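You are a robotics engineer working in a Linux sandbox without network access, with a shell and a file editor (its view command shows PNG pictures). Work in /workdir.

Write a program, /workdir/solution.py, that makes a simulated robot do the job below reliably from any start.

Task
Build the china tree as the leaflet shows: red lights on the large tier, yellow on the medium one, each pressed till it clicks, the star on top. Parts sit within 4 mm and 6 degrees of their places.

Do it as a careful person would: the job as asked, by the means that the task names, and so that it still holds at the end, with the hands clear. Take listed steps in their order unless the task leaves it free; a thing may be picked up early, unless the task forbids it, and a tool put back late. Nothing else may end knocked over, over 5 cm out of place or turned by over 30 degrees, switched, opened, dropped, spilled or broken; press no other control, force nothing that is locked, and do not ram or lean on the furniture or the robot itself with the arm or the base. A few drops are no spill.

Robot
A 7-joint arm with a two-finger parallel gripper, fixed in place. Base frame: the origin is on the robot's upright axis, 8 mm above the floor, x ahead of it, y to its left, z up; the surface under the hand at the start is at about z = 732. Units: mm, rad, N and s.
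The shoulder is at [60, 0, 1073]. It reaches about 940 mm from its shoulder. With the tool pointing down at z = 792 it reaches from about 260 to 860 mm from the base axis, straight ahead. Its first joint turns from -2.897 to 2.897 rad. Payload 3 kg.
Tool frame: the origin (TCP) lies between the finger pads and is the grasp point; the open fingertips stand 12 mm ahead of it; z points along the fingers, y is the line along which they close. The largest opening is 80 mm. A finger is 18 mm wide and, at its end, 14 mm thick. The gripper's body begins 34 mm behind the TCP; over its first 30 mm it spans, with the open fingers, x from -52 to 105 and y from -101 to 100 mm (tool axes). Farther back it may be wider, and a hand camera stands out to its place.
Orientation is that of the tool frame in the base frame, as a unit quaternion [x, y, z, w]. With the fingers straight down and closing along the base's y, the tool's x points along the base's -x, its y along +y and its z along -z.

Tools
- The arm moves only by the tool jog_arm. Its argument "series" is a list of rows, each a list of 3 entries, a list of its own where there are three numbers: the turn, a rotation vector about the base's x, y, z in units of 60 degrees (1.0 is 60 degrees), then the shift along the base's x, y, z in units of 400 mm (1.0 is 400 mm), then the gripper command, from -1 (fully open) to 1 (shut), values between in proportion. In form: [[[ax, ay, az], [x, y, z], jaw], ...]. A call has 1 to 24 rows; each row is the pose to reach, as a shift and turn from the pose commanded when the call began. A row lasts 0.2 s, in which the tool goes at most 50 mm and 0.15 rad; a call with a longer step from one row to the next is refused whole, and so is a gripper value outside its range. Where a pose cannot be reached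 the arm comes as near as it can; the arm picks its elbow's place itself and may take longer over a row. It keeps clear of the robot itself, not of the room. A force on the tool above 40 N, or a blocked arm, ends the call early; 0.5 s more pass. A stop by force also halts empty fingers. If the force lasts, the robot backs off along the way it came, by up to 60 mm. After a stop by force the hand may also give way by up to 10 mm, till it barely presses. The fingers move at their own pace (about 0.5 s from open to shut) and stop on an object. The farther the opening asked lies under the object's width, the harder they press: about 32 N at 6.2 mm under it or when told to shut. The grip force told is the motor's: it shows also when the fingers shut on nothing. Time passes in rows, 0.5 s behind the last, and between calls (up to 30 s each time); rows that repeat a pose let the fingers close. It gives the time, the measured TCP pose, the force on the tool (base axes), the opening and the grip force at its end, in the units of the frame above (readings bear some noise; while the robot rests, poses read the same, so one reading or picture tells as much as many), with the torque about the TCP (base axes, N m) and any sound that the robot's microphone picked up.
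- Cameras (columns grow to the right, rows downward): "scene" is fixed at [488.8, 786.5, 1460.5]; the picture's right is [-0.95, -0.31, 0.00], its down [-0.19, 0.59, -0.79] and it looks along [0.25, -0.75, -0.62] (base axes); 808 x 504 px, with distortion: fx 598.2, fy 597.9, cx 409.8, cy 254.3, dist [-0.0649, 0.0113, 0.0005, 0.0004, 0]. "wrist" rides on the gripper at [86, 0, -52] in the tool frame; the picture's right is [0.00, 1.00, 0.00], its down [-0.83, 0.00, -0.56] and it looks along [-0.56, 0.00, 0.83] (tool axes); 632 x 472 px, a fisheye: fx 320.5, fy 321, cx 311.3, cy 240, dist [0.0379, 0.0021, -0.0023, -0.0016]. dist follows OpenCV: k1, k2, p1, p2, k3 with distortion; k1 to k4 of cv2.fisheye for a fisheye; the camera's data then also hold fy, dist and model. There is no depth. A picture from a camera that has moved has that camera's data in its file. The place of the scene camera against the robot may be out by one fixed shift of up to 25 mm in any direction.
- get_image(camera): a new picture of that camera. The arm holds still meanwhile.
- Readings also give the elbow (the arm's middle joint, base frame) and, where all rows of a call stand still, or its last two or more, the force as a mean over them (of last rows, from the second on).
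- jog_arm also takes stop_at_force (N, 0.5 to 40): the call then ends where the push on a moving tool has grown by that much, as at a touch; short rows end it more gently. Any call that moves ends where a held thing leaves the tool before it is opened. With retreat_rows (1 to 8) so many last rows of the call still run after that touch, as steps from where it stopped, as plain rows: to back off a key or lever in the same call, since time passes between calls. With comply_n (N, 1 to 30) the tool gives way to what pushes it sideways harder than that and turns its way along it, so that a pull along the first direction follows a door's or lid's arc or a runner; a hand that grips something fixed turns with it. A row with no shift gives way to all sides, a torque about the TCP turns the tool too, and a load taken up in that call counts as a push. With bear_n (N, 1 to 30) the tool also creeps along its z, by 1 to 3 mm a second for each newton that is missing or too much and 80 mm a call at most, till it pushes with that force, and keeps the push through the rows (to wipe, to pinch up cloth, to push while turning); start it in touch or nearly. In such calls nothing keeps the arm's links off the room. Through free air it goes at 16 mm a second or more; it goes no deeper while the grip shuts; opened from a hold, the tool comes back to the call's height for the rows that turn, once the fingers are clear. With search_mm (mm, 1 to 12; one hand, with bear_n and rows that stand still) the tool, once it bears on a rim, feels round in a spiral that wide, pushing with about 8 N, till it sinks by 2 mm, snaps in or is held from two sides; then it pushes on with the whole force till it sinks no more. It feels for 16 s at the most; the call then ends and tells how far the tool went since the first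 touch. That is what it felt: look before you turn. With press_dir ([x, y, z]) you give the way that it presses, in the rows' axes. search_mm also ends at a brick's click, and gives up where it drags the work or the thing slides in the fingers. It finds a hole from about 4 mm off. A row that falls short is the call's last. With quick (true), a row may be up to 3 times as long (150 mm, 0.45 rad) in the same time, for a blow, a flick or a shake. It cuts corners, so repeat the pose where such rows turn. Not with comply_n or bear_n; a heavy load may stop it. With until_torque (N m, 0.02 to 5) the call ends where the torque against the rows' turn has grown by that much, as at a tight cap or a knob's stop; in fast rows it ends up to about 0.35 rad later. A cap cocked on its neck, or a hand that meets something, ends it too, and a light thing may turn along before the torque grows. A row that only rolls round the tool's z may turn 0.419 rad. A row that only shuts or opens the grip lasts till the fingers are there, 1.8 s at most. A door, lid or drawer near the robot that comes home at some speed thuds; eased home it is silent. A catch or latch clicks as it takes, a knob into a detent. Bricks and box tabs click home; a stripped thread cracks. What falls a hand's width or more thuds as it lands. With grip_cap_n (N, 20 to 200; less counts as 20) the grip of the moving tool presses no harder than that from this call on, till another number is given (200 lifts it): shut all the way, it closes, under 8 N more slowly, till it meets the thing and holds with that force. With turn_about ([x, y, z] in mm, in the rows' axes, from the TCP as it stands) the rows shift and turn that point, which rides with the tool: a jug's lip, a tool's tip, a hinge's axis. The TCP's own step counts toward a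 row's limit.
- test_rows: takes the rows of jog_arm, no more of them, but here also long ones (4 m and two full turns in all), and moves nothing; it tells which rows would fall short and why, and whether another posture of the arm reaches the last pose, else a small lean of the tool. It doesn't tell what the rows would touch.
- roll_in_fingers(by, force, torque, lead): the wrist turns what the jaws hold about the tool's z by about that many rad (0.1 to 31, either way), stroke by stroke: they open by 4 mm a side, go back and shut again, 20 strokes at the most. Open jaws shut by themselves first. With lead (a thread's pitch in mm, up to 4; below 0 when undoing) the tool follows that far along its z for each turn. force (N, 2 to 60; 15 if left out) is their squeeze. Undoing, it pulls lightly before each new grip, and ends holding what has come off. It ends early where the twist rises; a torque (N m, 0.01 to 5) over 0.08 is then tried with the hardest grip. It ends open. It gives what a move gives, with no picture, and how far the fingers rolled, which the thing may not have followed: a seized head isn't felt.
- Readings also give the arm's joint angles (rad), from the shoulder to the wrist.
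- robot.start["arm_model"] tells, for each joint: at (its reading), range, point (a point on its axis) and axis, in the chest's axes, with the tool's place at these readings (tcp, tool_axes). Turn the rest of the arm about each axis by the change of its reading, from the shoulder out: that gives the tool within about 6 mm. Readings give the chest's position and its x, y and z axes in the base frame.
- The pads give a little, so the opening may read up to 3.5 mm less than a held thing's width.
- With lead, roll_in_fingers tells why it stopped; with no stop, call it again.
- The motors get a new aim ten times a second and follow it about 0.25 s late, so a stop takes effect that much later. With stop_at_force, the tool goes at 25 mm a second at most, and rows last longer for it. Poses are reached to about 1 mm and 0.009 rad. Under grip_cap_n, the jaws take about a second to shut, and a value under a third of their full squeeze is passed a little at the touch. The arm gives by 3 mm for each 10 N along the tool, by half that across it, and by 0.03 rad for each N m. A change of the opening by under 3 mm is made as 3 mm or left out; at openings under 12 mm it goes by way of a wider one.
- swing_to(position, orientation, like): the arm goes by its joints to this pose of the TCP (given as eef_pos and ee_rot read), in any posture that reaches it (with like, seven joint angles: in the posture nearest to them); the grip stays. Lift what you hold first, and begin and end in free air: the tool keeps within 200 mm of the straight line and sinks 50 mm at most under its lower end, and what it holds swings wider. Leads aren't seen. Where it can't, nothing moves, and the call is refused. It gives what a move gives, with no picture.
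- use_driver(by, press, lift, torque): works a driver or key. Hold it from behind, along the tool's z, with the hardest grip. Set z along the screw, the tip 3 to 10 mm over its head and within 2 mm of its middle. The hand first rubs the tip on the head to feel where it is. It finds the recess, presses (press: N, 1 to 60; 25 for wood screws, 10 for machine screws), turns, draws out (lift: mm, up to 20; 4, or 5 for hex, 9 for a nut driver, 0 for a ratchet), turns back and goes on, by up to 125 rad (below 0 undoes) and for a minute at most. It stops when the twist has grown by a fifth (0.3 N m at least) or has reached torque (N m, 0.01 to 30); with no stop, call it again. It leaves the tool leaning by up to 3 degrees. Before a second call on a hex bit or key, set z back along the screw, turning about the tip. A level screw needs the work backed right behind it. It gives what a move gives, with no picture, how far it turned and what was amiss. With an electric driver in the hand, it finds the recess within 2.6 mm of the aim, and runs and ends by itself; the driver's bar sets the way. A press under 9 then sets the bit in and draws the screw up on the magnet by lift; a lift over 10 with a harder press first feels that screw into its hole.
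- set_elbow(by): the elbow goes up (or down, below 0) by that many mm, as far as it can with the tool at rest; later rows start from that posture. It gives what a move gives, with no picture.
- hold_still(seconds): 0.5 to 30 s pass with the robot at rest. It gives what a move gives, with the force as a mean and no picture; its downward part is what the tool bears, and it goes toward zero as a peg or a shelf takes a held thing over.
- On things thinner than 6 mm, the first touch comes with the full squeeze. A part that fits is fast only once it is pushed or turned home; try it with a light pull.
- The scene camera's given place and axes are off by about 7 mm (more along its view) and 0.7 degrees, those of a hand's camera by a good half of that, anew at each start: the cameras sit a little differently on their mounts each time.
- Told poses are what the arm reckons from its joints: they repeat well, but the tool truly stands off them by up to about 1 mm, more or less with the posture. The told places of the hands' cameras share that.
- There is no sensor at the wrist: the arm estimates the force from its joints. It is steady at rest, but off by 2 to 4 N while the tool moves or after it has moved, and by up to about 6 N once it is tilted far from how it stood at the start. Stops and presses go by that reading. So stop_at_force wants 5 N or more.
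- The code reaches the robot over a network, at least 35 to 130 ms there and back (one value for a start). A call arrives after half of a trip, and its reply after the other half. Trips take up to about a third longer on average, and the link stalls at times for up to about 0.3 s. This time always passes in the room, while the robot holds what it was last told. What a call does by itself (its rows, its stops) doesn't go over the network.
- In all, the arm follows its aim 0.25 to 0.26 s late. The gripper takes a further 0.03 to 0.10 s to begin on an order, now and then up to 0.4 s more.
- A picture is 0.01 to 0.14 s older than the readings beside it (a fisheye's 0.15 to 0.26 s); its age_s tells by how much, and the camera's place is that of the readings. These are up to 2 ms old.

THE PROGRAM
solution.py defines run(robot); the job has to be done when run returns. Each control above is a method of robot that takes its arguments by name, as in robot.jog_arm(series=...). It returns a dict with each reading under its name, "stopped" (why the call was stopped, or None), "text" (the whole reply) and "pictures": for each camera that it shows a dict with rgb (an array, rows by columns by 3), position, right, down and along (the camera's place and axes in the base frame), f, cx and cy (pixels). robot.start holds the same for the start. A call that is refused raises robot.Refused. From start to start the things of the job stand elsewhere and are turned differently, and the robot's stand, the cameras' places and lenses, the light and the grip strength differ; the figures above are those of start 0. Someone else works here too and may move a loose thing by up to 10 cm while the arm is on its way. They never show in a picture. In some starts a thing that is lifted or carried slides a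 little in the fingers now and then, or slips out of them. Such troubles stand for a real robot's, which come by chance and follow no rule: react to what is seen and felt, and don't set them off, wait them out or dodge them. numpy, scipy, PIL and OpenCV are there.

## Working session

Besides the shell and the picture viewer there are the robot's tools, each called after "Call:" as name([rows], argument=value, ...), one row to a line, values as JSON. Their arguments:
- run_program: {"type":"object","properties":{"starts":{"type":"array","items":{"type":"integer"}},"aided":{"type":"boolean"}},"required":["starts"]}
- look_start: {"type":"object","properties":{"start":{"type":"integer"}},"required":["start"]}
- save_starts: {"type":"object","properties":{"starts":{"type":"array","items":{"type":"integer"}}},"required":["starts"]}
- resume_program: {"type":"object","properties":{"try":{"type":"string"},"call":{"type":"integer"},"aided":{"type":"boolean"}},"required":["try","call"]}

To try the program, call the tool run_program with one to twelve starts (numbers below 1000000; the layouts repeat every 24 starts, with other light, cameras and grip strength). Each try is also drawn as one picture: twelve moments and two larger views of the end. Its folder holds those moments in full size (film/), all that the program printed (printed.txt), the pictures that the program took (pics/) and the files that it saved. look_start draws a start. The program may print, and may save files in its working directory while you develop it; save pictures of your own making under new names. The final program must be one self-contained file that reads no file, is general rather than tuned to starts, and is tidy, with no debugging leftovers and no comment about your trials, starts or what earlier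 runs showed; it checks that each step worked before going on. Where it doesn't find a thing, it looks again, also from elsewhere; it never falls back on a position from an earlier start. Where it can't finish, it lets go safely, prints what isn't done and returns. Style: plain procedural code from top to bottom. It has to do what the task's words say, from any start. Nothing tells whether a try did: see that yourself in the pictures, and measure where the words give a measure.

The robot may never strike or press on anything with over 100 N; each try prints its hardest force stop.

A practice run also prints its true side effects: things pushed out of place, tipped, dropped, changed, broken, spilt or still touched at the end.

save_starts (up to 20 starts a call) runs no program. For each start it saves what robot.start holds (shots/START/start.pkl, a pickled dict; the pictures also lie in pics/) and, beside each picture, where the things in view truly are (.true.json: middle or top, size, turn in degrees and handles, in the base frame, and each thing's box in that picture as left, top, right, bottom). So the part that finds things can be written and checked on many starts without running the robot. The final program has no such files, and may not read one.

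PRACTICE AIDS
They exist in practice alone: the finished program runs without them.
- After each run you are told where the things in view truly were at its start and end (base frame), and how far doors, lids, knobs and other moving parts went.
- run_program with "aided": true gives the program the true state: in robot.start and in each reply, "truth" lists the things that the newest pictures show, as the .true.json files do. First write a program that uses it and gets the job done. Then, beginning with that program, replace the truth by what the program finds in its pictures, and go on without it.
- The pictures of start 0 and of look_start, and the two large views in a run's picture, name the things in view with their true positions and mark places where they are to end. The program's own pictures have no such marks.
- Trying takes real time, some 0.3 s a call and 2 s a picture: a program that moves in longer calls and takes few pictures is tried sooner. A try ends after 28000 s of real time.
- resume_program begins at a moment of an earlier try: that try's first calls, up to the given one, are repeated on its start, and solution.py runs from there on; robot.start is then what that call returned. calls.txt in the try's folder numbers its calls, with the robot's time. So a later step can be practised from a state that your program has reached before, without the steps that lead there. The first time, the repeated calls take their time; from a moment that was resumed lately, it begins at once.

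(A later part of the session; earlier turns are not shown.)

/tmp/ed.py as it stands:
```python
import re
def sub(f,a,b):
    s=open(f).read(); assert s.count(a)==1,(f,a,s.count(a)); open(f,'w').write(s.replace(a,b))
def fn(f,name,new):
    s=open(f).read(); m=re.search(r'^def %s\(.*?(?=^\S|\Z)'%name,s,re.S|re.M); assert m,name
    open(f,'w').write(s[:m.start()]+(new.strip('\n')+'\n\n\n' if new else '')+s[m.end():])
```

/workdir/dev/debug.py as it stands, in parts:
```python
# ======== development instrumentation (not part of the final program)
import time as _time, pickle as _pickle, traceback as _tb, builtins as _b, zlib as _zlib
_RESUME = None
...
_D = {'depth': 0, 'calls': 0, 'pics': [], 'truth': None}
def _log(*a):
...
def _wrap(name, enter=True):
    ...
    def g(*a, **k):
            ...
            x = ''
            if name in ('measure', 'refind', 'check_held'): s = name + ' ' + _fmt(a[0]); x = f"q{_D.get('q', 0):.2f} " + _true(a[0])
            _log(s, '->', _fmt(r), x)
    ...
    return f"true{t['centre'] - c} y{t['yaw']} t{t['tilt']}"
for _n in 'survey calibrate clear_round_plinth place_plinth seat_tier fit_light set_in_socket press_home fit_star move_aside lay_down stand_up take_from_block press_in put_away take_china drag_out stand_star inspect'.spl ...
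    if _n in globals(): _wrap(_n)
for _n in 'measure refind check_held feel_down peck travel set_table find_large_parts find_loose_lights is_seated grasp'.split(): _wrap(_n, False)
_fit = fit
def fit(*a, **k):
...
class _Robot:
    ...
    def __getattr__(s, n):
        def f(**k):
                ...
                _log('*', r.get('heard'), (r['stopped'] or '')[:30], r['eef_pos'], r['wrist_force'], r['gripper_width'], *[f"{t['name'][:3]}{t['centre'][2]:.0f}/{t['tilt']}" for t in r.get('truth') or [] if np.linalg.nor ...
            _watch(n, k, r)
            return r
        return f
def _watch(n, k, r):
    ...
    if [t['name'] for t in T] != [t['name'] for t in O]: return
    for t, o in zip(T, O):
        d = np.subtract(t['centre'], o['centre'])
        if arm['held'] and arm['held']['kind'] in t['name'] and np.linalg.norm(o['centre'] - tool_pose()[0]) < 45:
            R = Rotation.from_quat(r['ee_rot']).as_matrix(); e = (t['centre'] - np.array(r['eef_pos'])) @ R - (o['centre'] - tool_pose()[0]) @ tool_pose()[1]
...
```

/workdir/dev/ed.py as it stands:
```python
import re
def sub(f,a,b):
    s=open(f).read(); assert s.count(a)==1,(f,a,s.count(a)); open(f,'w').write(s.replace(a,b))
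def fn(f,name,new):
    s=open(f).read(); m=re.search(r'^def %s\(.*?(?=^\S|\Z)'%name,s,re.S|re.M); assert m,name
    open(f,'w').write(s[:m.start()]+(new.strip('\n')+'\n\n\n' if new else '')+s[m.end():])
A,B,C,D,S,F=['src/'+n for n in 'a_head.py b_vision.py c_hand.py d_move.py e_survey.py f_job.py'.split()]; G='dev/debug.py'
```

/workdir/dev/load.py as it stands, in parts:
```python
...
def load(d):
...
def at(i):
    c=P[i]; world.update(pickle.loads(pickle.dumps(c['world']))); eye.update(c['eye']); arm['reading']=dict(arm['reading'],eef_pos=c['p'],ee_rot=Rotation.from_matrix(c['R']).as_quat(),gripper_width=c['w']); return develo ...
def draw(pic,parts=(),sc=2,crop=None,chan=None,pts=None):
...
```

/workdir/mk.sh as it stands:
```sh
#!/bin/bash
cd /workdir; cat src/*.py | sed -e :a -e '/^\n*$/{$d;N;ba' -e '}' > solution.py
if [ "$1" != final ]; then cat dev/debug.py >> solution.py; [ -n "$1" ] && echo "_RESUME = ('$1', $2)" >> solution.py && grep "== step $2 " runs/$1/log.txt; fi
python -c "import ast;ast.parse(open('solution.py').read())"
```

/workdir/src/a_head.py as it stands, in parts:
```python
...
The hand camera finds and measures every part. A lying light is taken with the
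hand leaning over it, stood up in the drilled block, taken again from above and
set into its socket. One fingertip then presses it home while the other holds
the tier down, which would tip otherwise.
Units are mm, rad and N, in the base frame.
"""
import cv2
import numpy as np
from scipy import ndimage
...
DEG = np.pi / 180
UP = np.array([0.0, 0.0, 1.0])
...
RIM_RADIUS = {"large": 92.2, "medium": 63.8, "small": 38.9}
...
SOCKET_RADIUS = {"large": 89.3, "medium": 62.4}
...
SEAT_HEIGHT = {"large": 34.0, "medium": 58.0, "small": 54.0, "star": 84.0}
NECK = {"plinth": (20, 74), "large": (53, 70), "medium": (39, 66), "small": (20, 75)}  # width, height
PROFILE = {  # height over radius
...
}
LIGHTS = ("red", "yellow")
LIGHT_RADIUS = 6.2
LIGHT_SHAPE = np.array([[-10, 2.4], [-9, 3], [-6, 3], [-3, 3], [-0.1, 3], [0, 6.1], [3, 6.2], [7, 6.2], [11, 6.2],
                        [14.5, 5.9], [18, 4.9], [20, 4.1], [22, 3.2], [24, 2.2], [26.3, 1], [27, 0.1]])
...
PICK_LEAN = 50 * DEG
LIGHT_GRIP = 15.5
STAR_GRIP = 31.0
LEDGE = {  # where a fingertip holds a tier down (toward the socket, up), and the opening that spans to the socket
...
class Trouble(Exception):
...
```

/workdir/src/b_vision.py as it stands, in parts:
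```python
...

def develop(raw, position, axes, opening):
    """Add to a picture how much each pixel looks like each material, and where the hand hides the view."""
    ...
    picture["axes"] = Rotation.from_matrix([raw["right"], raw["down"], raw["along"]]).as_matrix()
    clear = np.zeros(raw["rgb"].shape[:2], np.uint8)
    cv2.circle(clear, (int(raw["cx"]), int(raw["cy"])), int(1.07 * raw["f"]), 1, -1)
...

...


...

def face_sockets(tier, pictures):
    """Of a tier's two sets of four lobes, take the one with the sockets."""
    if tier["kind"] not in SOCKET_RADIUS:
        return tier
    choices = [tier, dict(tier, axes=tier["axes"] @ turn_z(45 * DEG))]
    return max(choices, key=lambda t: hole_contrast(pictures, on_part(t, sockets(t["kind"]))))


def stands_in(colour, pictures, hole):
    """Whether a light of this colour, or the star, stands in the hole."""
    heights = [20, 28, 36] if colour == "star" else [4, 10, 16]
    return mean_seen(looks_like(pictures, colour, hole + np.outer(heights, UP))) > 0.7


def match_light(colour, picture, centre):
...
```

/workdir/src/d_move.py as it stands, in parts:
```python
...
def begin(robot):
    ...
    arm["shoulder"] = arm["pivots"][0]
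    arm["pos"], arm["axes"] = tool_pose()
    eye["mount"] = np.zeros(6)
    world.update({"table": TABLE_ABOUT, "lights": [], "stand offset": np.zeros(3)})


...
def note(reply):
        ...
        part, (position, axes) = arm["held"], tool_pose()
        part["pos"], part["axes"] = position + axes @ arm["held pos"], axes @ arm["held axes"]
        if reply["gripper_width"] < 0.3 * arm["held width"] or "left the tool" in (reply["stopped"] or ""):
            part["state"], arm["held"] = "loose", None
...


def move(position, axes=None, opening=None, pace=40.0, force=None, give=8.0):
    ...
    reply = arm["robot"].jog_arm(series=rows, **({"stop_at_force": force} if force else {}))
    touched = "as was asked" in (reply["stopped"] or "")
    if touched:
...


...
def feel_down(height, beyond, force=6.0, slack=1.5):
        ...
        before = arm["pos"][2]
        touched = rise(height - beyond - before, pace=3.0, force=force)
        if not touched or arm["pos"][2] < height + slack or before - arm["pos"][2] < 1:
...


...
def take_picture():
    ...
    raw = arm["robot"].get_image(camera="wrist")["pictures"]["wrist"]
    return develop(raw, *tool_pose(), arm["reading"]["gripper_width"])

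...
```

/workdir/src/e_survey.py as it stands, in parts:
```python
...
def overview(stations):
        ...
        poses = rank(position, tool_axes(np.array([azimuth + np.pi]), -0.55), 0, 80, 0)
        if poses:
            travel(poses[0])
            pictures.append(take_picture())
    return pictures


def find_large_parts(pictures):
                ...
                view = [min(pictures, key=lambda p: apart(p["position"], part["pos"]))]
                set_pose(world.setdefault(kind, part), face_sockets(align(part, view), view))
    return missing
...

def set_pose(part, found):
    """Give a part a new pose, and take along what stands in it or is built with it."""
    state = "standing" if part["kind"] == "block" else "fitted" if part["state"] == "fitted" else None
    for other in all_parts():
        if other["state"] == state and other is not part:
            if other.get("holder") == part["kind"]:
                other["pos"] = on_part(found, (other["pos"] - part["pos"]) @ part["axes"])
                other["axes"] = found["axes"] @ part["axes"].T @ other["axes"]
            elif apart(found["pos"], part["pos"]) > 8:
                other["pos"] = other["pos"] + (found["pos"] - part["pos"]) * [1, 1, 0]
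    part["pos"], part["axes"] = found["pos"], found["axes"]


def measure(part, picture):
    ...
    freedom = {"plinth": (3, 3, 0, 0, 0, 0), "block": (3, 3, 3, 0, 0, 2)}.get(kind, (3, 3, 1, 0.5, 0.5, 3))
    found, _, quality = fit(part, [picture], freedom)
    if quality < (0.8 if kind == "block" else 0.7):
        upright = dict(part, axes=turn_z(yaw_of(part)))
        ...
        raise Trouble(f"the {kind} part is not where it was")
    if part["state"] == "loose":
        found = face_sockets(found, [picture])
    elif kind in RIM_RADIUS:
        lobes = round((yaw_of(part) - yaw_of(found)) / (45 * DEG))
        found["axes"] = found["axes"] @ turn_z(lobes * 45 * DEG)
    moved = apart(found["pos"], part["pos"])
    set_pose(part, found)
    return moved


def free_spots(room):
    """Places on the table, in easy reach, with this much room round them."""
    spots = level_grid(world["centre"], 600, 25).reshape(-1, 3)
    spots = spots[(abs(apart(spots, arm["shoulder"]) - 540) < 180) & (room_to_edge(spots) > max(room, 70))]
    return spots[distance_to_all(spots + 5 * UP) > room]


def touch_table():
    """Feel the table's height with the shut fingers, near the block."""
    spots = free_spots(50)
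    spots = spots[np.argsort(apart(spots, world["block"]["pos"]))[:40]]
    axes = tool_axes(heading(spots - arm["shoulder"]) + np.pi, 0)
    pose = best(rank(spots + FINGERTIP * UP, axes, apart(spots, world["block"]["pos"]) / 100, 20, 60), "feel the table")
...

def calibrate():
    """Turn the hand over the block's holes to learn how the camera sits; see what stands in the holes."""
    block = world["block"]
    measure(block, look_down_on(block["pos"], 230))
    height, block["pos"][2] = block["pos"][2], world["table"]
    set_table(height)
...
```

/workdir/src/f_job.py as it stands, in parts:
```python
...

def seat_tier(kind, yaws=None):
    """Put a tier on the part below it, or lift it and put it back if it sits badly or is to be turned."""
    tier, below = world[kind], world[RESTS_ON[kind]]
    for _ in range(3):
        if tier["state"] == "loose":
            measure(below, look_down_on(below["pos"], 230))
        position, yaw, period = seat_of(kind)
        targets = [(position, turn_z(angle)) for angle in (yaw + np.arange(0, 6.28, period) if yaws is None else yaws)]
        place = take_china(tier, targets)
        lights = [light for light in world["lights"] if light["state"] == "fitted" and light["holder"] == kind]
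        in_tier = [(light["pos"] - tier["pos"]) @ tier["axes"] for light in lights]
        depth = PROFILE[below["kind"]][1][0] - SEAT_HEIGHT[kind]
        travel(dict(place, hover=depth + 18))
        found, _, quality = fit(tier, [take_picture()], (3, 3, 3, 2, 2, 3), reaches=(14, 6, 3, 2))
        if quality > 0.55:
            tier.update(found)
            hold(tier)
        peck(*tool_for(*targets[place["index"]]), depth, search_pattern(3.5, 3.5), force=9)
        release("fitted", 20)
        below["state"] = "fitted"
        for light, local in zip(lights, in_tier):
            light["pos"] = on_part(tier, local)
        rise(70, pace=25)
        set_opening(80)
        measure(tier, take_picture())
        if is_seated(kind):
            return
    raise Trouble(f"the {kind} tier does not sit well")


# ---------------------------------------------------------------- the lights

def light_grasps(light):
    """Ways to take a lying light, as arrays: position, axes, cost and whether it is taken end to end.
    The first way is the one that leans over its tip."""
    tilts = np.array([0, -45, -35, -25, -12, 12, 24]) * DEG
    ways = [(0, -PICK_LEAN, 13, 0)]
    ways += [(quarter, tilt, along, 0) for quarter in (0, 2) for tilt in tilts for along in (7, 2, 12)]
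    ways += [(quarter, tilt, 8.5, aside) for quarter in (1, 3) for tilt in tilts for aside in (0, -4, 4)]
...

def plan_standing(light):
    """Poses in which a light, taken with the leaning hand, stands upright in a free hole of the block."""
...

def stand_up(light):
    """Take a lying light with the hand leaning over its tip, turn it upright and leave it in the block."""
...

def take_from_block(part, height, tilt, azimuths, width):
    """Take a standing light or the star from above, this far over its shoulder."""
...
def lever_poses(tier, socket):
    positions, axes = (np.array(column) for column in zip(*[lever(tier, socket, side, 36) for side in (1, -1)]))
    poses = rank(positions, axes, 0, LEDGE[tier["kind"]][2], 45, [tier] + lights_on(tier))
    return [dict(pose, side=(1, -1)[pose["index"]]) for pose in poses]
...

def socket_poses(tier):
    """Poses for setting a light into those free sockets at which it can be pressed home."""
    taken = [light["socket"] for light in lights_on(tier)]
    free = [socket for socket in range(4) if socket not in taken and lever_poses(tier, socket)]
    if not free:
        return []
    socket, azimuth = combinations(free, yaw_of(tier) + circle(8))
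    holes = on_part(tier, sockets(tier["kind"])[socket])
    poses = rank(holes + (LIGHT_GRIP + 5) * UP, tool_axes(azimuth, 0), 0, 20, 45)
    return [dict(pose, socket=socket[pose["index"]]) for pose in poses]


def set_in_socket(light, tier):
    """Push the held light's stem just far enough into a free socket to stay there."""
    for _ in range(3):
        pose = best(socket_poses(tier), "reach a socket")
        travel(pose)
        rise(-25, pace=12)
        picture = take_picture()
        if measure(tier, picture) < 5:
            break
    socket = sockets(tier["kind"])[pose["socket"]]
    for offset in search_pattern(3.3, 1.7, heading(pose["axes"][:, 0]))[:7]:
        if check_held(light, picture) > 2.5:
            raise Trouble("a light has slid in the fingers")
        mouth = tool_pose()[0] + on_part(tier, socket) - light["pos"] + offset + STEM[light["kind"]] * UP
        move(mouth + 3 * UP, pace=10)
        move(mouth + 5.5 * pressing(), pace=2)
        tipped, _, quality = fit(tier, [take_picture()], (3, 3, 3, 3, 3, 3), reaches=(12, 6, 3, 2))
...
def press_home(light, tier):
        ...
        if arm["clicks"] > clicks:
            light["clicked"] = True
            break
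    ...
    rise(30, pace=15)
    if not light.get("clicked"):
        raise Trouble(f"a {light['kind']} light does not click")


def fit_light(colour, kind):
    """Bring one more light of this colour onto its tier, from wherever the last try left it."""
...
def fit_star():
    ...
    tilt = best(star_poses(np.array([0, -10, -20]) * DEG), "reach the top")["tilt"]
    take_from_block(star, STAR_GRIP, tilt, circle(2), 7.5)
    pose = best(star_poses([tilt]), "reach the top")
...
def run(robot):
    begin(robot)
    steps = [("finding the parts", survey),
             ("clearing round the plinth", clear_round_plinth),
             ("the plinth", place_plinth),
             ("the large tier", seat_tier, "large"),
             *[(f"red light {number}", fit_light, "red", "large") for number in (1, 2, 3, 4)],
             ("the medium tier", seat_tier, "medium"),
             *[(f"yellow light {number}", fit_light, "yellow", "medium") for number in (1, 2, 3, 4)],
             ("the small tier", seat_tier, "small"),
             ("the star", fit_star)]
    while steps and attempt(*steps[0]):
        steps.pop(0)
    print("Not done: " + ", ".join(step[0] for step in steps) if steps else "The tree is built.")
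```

```bash
cd /workdir && cat > /tmp/a.py <<'E'
exec(open('dev/ed.py').read())
sub(A,'''hand leaning over it, stood up in the drilled block, taken again from above and
set into its socket. One fingertip then presses it home while the other holds
the tier down, which would tip otherwise.
''','''hand leaning over it, turned upright and started in its socket while the tier
still stands firm on the table. Once the tier is stacked, one fingertip presses
each light till it clicks, while the other keeps the tier from tipping.
''')
sub(A,'"large": (53, 70), "medium": (39, 66)','"large": (53, 73), "medium": (39, 69)')
sub(A,'LIGHT_GRIP = 15.5\n','UPRIGHT_TILT = np.pi / 2 - PICK_LEAN\nSTART_DEPTH = 4.8\n')
sub(B,'def develop(raw, position, axes, opening):','def develop(raw):')
sub(B,'''    clear = np.zeros(raw''','''    position, axes, opening = raw["hand"]
    clear = np.zeros(raw''')
sub(D,'develop(raw, *tool_pose(), arm["reading"]["gripper_width"])','develop(dict(raw, hand=(*tool_pose(), arm["reading"]["gripper_width"])))')
sub('dev/load.py',"develop(c,c['p'],c['R'],c['w'])","dv(c)")
open('dev/load.py','a').write("def dv(c): return develop(dict(c,hand=(c['p'],c['R'],c['w'])))\n")
sub(D,'''touched = "as was asked" in (reply["stopped"] or "")''','''touched = bool(force) and "the force on the tool" in (reply["stopped"] or "")''')
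sub(D,'''        arm["pos"], arm["axes"] = tool_pose()
        raise Trouble(f"the hand was held up''','''        arm["pos"], arm["axes"] = tool_pose()
        if not arm["held"]:
            arm["opening"] = min(80, reply["gripper_width"] + 6)
        raise Trouble(f"the hand was held up''')
sub(D,'pace=3.0, force=force)','pace=2.0, force=force)')
sub(D,', "stand offset": np.zeros(3)','')
sub(S,'''        if poses:
            travel(poses[0])
            pictures.append(take_picture())
''','''        if poses:
            with suppress(arm["robot"].Refused):
                travel(poses[0])
            pictures.append(take_picture())
''')
sub(A,'import cv2\n','from contextlib import suppress\n\nimport cv2\n')
sub(S,'''            calibrate()
''','''            calibrate()
            pictures = [develop(picture) for picture in pictures]
''')
sub(S,'def touch_table():','def touch_table(picture):')
sub(S,'''    spots = free_spots(50)
''','''    spots = free_spots(50)
    spots = spots[looks_like([picture], "wood", spots[:, None] + level_grid(0, 40, 5).reshape(-1, 3))[0].min(1) > 0.2]
''')
sub(S,'''    measure(block, look_down_on(block["pos"], 230))
''','''    close_up = look_down_on(block["pos"], 230)
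    measure(block, close_up)
''')
sub(S,'    touch_table()\n','    touch_table(close_up)\n')
fn(S,'set_pose','''
def set_pose(part, found):
    """Give a part a new pose, and take along what stands in it."""
    for other in all_parts():
        if other["state"] != "loose" and other.get("holder") == part["kind"]:
            other["pos"] = on_part(found, (other["pos"] - part["pos"]) @ part["axes"])
            other["axes"] = found["axes"] @ part["axes"].T @ other["axes"]
    part["pos"], part["axes"] = found["pos"], found["axes"]


def lights_on(tier):
    return [light for light in world["lights"] if light["state"] in ("started", "fitted") and light["holder"] == tier["kind"]]
''')
sub(D,'''        part["pos"], part["axes"] = position + axes @ arm["held pos"], axes @ arm["held axes"]
''','''        set_pose(part, {"pos": position + axes @ arm["held pos"], "axes": axes @ arm["held axes"]})
''')
fn(B,'face_sockets','''
def face_sockets(tier, pictures):
    """Turn a tier's frame by whole lobes, so that it fits the sockets and the lights in them."""
    if tier["kind"] not in SOCKET_RADIUS:
        return tier
    filled = [light["socket"] for light in lights_on(tier)]

    def score(choice):
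        holes = on_part(choice, sockets(tier["kind"]))
        lit = mean_seen(looks_like(pictures, COLOUR[tier["kind"]], holes[:, None] + np.outer([9, 13, 17], UP)), (0, -1))
        return np.where(np.isin(range(4), filled), lit, hole_contrast(pictures, holes)).sum()

    return max((dict(tier, axes=tier["axes"] @ turn_z(angle)) for angle in circle(8)), key=lambda t: round(score(t), 3))
''')
sub(A,'LIGHTS = ("red", "yellow")\n','LIGHTS = ("red", "yellow")\nCOLOUR = {"large": "red", "medium": "yellow"}\n')
sub(S,'''    if part["state"] == "loose":
        found = face_sockets(found, [picture])
    elif kind in RIM_RADIUS:
        lobes = round((yaw_of(part) - yaw_of(found)) / (45 * DEG))
        found["axes"] = found["axes"] @ turn_z(lobes * 45 * DEG)
    moved = apart(found["pos"], part["pos"])
''','''    moved = apart(found["pos"], part["pos"])
    if kind in RIM_RADIUS:
        lobes = round((yaw_of(part) - yaw_of(found)) / (45 * DEG))
        found["axes"] = found["axes"] @ turn_z(lobes * 45 * DEG)
        moved += RIM_RADIUS[kind] * abs(wrap(yaw_of(part) - yaw_of(found))) / 2
        if part["state"] == "loose" and (moved > 8 or apart(picture["position"], part["pos"]) < 130):
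            found = face_sockets(found, [picture])
''')
sub(S,'''    found, _, quality = fit(part, [picture], freedom)
''','''    if kind in RIM_RADIUS and apart(picture["position"], part["pos"]) > 130:
        freedom = (3, 3, 0, 0, 0, 3)
    found, _, quality = fit(part, [picture], freedom)
''')
fn(F,'seat_tier','''
def seat_tier(kind, yaws=None):
    """Put a tier on the part below it, or lift it and put it back if it sits badly or is to be turned."""
    tier, below = world[kind], world[RESTS_ON[kind]]
    for _ in range(3):
        if tier["state"] == "loose":
            measure(below, look_down_on(below["pos"], 230))
        position, yaw, period = seat_of(kind)
        targets = [(position, turn_z(angle)) for angle in (yaw + np.arange(0, 6.28, period) if yaws is None else yaws)]
        place = take_china(tier, targets)
        depth = PROFILE[below["kind"]][1][0] - SEAT_HEIGHT[kind]
        travel(dict(place, hover=depth + 18))
        found, _, quality = fit(tier, [take_picture()], (3, 3, 3, 2, 2, 3), reaches=(14, 6, 3, 2))
        if quality > 0.55:
            set_pose(tier, found)
            hold(tier)
        peck(*tool_for(*targets[place["index"]]), depth, search_pattern(3.5, 3.5), force=9)
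        release("fitted", 20)
        below["state"] = "fitted"
        rise(70, pace=25)
        set_opening(80)
        measure(tier, take_picture())
        if is_seated(kind):
            return
    raise Trouble(f"the {kind} tier does not sit well")


def put_on_table(part, targets):
    """Move a tier to one of these free places (position, axes)."""
    place = take_china(part, targets)
    travel(place)
    position, axes = tool_for(*targets[place["index"]])
    move(position + 20 * UP, axes, pace=20)
    feel_down(position[2], 4, 9)
    release("loose", 20)
    set_pose(part, {"pos": targets[place["index"]][0], "axes": targets[place["index"]][1]})
    rise(70, pace=25)
''')
fn(F,'plan_standing','')
fn(F,'stand_up','''
def take_lying(light):
    """Take a lying light with the hand leaning over its tip, so that it can be turned upright."""
    for _ in range(8):
        poses = leaning_grasp(light)
        if not poses:
            move_aside(light)
            continue
        travel(poses[0])
        if refind(light, take_picture()):
            positions, axes, _, _ = light_grasps(light)
            if grasp(light, positions[0], axes[0], 22, 2 * LIGHT_RADIUS, touch=True):
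                return
    raise Trouble(f"a {light['kind']} light cannot be taken")
''')
fn(F,'take_from_block','''
def take_from_block(part, height, back, tilt, azimuths, width):
    """Take a standing light or the star, this far over its shoulder and back from its axis."""
    block = world["block"]
    for _ in range(4):
        azimuth = yaw_of(block) + azimuths
        offsets = height * UP - back * level(azimuth)
        pose = best(rank(part["pos"] + offsets, tool_axes(azimuth, tilt), 0, width + 10, 70, [part]), "reach into the block")
        travel(pose)
        picture = take_picture()
        if measure(block, picture) > 5:
            continue
        if not stands_in(part["kind"], [picture], part["pos"]):
            part["state"] = "loose"
            break
        if grasp(part, part["pos"] + offsets[pose["index"]], pose["axes"], width + 10, width):
            return rise(18, pace=8)
    raise Trouble(f"the {part['kind']} part cannot be taken from the block")
''')
sub(F,'take_from_block(star, STAR_GRIP, tilt,','take_from_block(star, STAR_GRIP, 0, tilt,')
fn(F,'lights_on','')
fn(F,'socket_poses','''
def socket_poses(tier):
    """Poses for starting a light in a tier's free sockets, with the tilted hand facing the tier."""
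    taken = [light["socket"] for light in lights_on(tier)]
    socket, bearing = combinations([i for i in range(4) if i not in taken], np.arange(-75, 76, 15) * DEG)
    holes = on_part(tier, sockets(tier["kind"])[socket])
    azimuth = heading(tier["pos"] - holes) + bearing
    poses = rank(holes - 8.7 * level(azimuth) + 19 * UP, tool_axes(azimuth, UPRIGHT_TILT), bearing ** 2, 22, 95,
                 near=np.array([0, 0, 0, 2, 0, 0.7, -0.8]))
    return [dict(pose, socket=socket[pose["index"]], azimuth=azimuth[pose["index"]]) for pose in poses if pose["cost"] < 9]


def sockets_in_reach(tier):
    return len({pose["socket"] for pose in socket_poses(tier)}) == 4 - len(lights_on(tier))


def bring_to_hand(tier):
    """Move a tier to where the hand gets at all of its free sockets."""
    spots = free_spots(PROFILE[tier["kind"]][0][-1] + 25, [tier] + lights_on(tier))
    cost = (abs(apart(spots, arm["shoulder"]) - 560) / 40 + apart(spots, tier["pos"]) / 200
            + 6 * ramp(distance_to_all(spots + 5 * UP, [tier]) - RIM_RADIUS[tier["kind"]], 140, 30))
    for spot in spots[np.argsort(cost)[:40]]:
        yaw = heading(spot - arm["shoulder"]) + np.pi / 4
        targets = [(spot, axes) for axes in turn_z(yaw + circle(4)) if sockets_in_reach(dict(tier, pos=spot, axes=axes))]
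        if targets:
            return put_on_table(tier, targets)
    raise Trouble(f"no place to work on the {tier['kind']} tier")
''')
sub(S,'def free_spots(room):','def free_spots(room, ignore=()):')
sub(S,'distance_to_all(spots + 5 * UP) > room','distance_to_all(spots + 5 * UP, ignore) > room')
fn(F,'set_in_socket','''
def stem_showing(light, picture):
    """How much of a held light's stem is seen, in mm."""
    points = on_part(light, np.outer(np.linspace(-9.75, -0.25, 20), UP))
    return 10 * np.mean(sample(picture[light["kind"]], project(picture, points)) > 0.4)


def start_in_socket(light, tier):
    """Push the held light's stem just far enough into a free socket to stay there."""
    for _ in range(3):
        pose = best(socket_poses(tier), "reach a socket")
        travel(pose)
        picture = take_picture()
        if measure(tier, picture) < 5:
            break
    hole = on_part(tier, sockets(tier["kind"])[pose["socket"]])
    for offset in search_pattern(5, 1.7, pose["azimuth"]):
        if check_held(light, picture) > 2.5:
            raise Trouble("a light has slid in the fingers")
        mouth = tool_pose()[0] + hole - light["pos"] + offset + STEM[light["kind"]] * UP
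        move(mouth + 25 * UP, pace=20)
        feel_down(mouth[2] + 1.5, 0)
        unloaded = arm["reading"]["wrist_force"][2]
        for _ in range(10):
            missing = START_DEPTH - mouth[2] + tool_pose()[0][2]
            if missing < 0.4 or arm["reading"]["wrist_force"][2] - unloaded > 11:
                break
            move(arm["pos"] + min(1.6, missing + 0.3) * pressing())
        if missing < 1.0:
            move(arm["pos"] - (tool_pose()[0][2] - arm["pos"][2]) * pressing())
            if stem_showing(light, take_picture()) < 7.5:
                release("started", 9)
                light.update(pos=hole, axes=np.eye(3), holder=tier["kind"], socket=pose["socket"])
                return rise(35, pace=10)
        move(mouth + 25 * UP, pace=5)
        picture = take_picture()
    raise Trouble(f"a {light['kind']} light does not go into its socket")
''')
fn(F,'fit_light','''
def start_light(kind):
    """Start one more light in a tier that stands on the table."""
    tier, colour = world[kind], COLOUR[kind]
    if not sockets_in_reach(tier):
        bring_to_hand(tier)
    lights = lights_of(colour, "standing") or sorted(lights_of(colour, "loose"), key=lambda light: not leaning_grasp(light))
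    if not lights:
        raise Trouble(f"a {colour} light is missing")
    if lights[0]["state"] == "standing":
        take_from_block(lights[0], 16.5, 7, UPRIGHT_TILT, circle(24), 2 * LIGHT_RADIUS)
    else:
        take_lying(lights[0])
    start_in_socket(lights[0], tier)


def click_lights(kind):
    for light in sorted(lights_of(COLOUR[kind], "started"), key=lambda light: light["socket"]):
        press_home(light, world[kind])
''')
sub(F,'''light["clicked"] = True''','''light["state"] = "fitted"''')
sub(F,'''if not light.get("clicked"):
        raise''','''if light["state"] != "fitted":
        raise''')
s=open(F).read(); i=s.index('    steps = [('); j=s.index('    while steps')
open(F,'w').write(s[:i]+'''    steps = [("finding the parts", survey),
             *[(f"starting red light {number}", start_light, "large") for number in (1, 2, 3, 4)],
             ("clearing round the plinth", clear_round_plinth),
             ("the plinth", place_plinth),
             ("the large tier", seat_tier, "large"),
             ("clicking the red lights", click_lights, "large"),
             *[(f"starting yellow light {number}", start_light, "medium") for number in (1, 2, 3, 4)],
             ("the medium tier", seat_tier, "medium"),
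             ("clicking the yellow lights", click_lights, "medium"),
             ("the small tier", seat_tier, "small"),
             ("the star", fit_star)]
'''+s[j:])
sub(G,'fit_light set_in_socket press_home','take_lying bring_to_hand start_in_socket press_home')
sub(G,'take_china drag_out','drag_out')
sub(G,"is_seated grasp'.split()","is_seated grasp stem_showing'.split()")
sub(G,"('measure', 'refind', 'check_held')","('measure', 'refind', 'check_held', 'stem_showing')")
sub(G,"            _watch(n, k, r)\n","""            if n == 'jog_arm' and _sys._getframe(2).f_code.co_name == 'start_in_socket' and len(k['series']) == 1:
                _D['push'] = _D.get('push', '') + f"{_sys._getframe(2).f_locals['mouth'][2] - r['eef_pos'][2]:.1f}/{r['wrist_force'][2]:.0f} "
            elif _D.get('push'): _log('push', _D.pop('push'))
            _watch(n, k, r)
""")
sub(G,"builtins as _b,","builtins as _b, sys as _sys,")
sub(G,"    for t, o in zip(T, O):\n","    for t, o in zip(T, O):\n        if 'christ' in t['name']: continue\n")
E
python /tmp/a.py; ./mk.sh
```

```text
(no output)
```

Call:
run_program(starts=[2,0], aided=true)

```text
start 2: the program ran to its end; ended at 299 s after 210 calls; force stops 0; side effects: ct red2 is still touched; picture: runs/029_start2/film.png
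truly, at the start (base frame, mm): china tree plinth middle [244.0, 488.0, 778.0], turned 122.0 degrees; large tree tier middle [150.0, 767.0, 773.0], turned -132.0 degrees; medium tree tier middle [625.0, 656.0, 771.0], turned 137.0 degrees; small tree tier middle [762.0, 350.0, 776.0], turned -72.0 degrees; tree star middle [557.0, 295.0, 775.0], turned -48.0 degrees; red tree light middle [263.0, 284.0, 741.0], turned -73.0 degrees; red tree light middle [313.0, 314.0, 741.0], turned 28.0 degrees; red tree light middle [605.0, 506.0, 741.0], turned 117.0 degrees; red tree light middle [402.0, 538.0, 741.0], turned -47.0 degrees; yellow tree light middle [457.0, 551.0, 741.0], turned 55.0 degrees; yellow tree light middle [614.0, 374.0, 741.0], turned -31.0 degrees; yellow tree light middle [397.0, 328.0, 741.0], turned 89.0 degrees; yellow tree light middle [467.0, 279.0, 741.0], turned -66.0 degrees
truly, at the end (base frame, mm): china tree plinth middle [244.0, 488.0, 778.0], turned 122.0 degrees; large tree tier middle [33.0, 591.0, 773.0], turned 91.0 degrees; medium tree tier middle [625.0, 656.0, 771.0], turned 137.0 degrees; small tree tier middle [762.0, 350.0, 776.0], turned -72.0 degrees; tree star middle [557.0, 295.0, 775.0], turned -48.0 degrees; red tree light middle [95.0, 655.0, 772.0], turned 17.0 degrees; red tree light middle [-28.0, 527.0, 772.0], turned -163.0 degrees; red tree light middle [89.0, 655.0, 855.0], turned -130.0 degrees; red tree light middle [97.0, 529.0, 772.0], turned -133.0 degrees; yellow tree light middle [457.0, 551.0, 741.0], turned 55.0 degrees; yellow tree light middle [614.0, 374.0, 741.0], turned -31.0 degrees; yellow tree light middle [397.0, 328.0, 741.0], turned 89.0 degrees; yellow tree light middle [467.0, 279.0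, 741.0], turned -66.0 degrees
starting red light 4: it found no way there; nothing moved
starting red light 4: no room or reach to put the red part down
starting red light 4: no room or reach to put the red part down
starting red light 4: no room or reach to put the red part down
Not done: starting red light 4, clearing round the plinth, the plinth, the large tier, clicking the red lights, starting yellow light 1, starting yellow light 2, starting yellow light 3, starting yellow light 4, the medium tier, clicking the yellow lights, the small tier, the star

start 0: the program ran to its end; ended at 527 s after 360 calls; force stops 0; side effects: ct yellow0 is still touched; picture: runs/029_start0/film.png
truly, at the start (base frame, mm): china tree plinth middle [677.0, 57.0, 776.0], turned -90.0 degrees; large tree tier middle [680.0, 318.0, 771.0], turned 12.0 degrees; medium tree tier middle [701.0, -122.0, 769.0], turned -89.0 degrees; small tree tier middle [680.0, -352.0, 774.0], turned -41.0 degrees; tree star middle [542.0, -241.0, 773.0], turned -95.0 degrees; red tree light middle [512.0, -334.0, 738.0], turned 40.0 degrees; red tree light middle [868.0, -222.0, 738.0], turned 155.0 degrees; red tree light middle [406.0, -123.0, 738.0], turned -153.0 degrees; red tree light middle [537.0, 87.0, 738.0], turned 133.0 degrees; yellow tree light middle [824.0, 62.0, 738.0], turned -166.0 degrees; yellow tree light middle [472.0, 16.0, 738.0], turned -60.0 degrees; yellow tree light middle [558.0, 146.0, 738.0], turned -128.0 degrees; yellow tree light middle [443.0, -277.0, 738.0], turned 172.0 degrees; drilled teak block middle [549.0, -159.0, 742.0], turned -95.0 degrees
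truly, at the end (base frame, mm): large tree tier middle [676.0, 57.0, 805.0], turned 6.0 degrees; medium tree tier middle [529.0, 293.0, 769.0], turned -17.0 degrees; tree star middle [542.0, -241.0, 773.0], turned -95.0 degrees; red tree light middle [608.0, 113.0, 799.0], turned 154.0 degrees; red tree light middle [620.0, -12.0, 799.0], turned -129.0 degrees; yellow tree light middle [588.0, 279.0, 863.0], turned -28.0 degrees; yellow tree light middle [472.0, 16.0, 738.0], turned -60.0 degrees; yellow tree light middle [443.0, -277.0, 738.0], turned 172.0 degrees; china tree leaflet middle [977.0, 254.0, 865.0], turned -93.0 degrees
starting yellow light 1: the medium part slipped out of the fingers
starting yellow light 1: a light has slid in the fingers
starting yellow light 1: no room or reach to put the yellow part down
starting yellow light 1: no room or reach to put the yellow part down
Not done: starting yellow light 1, starting yellow light 2, starting yellow light 3, starting yellow light 4, the medium tier, clicking the yellow lights, the small tier, the star
```

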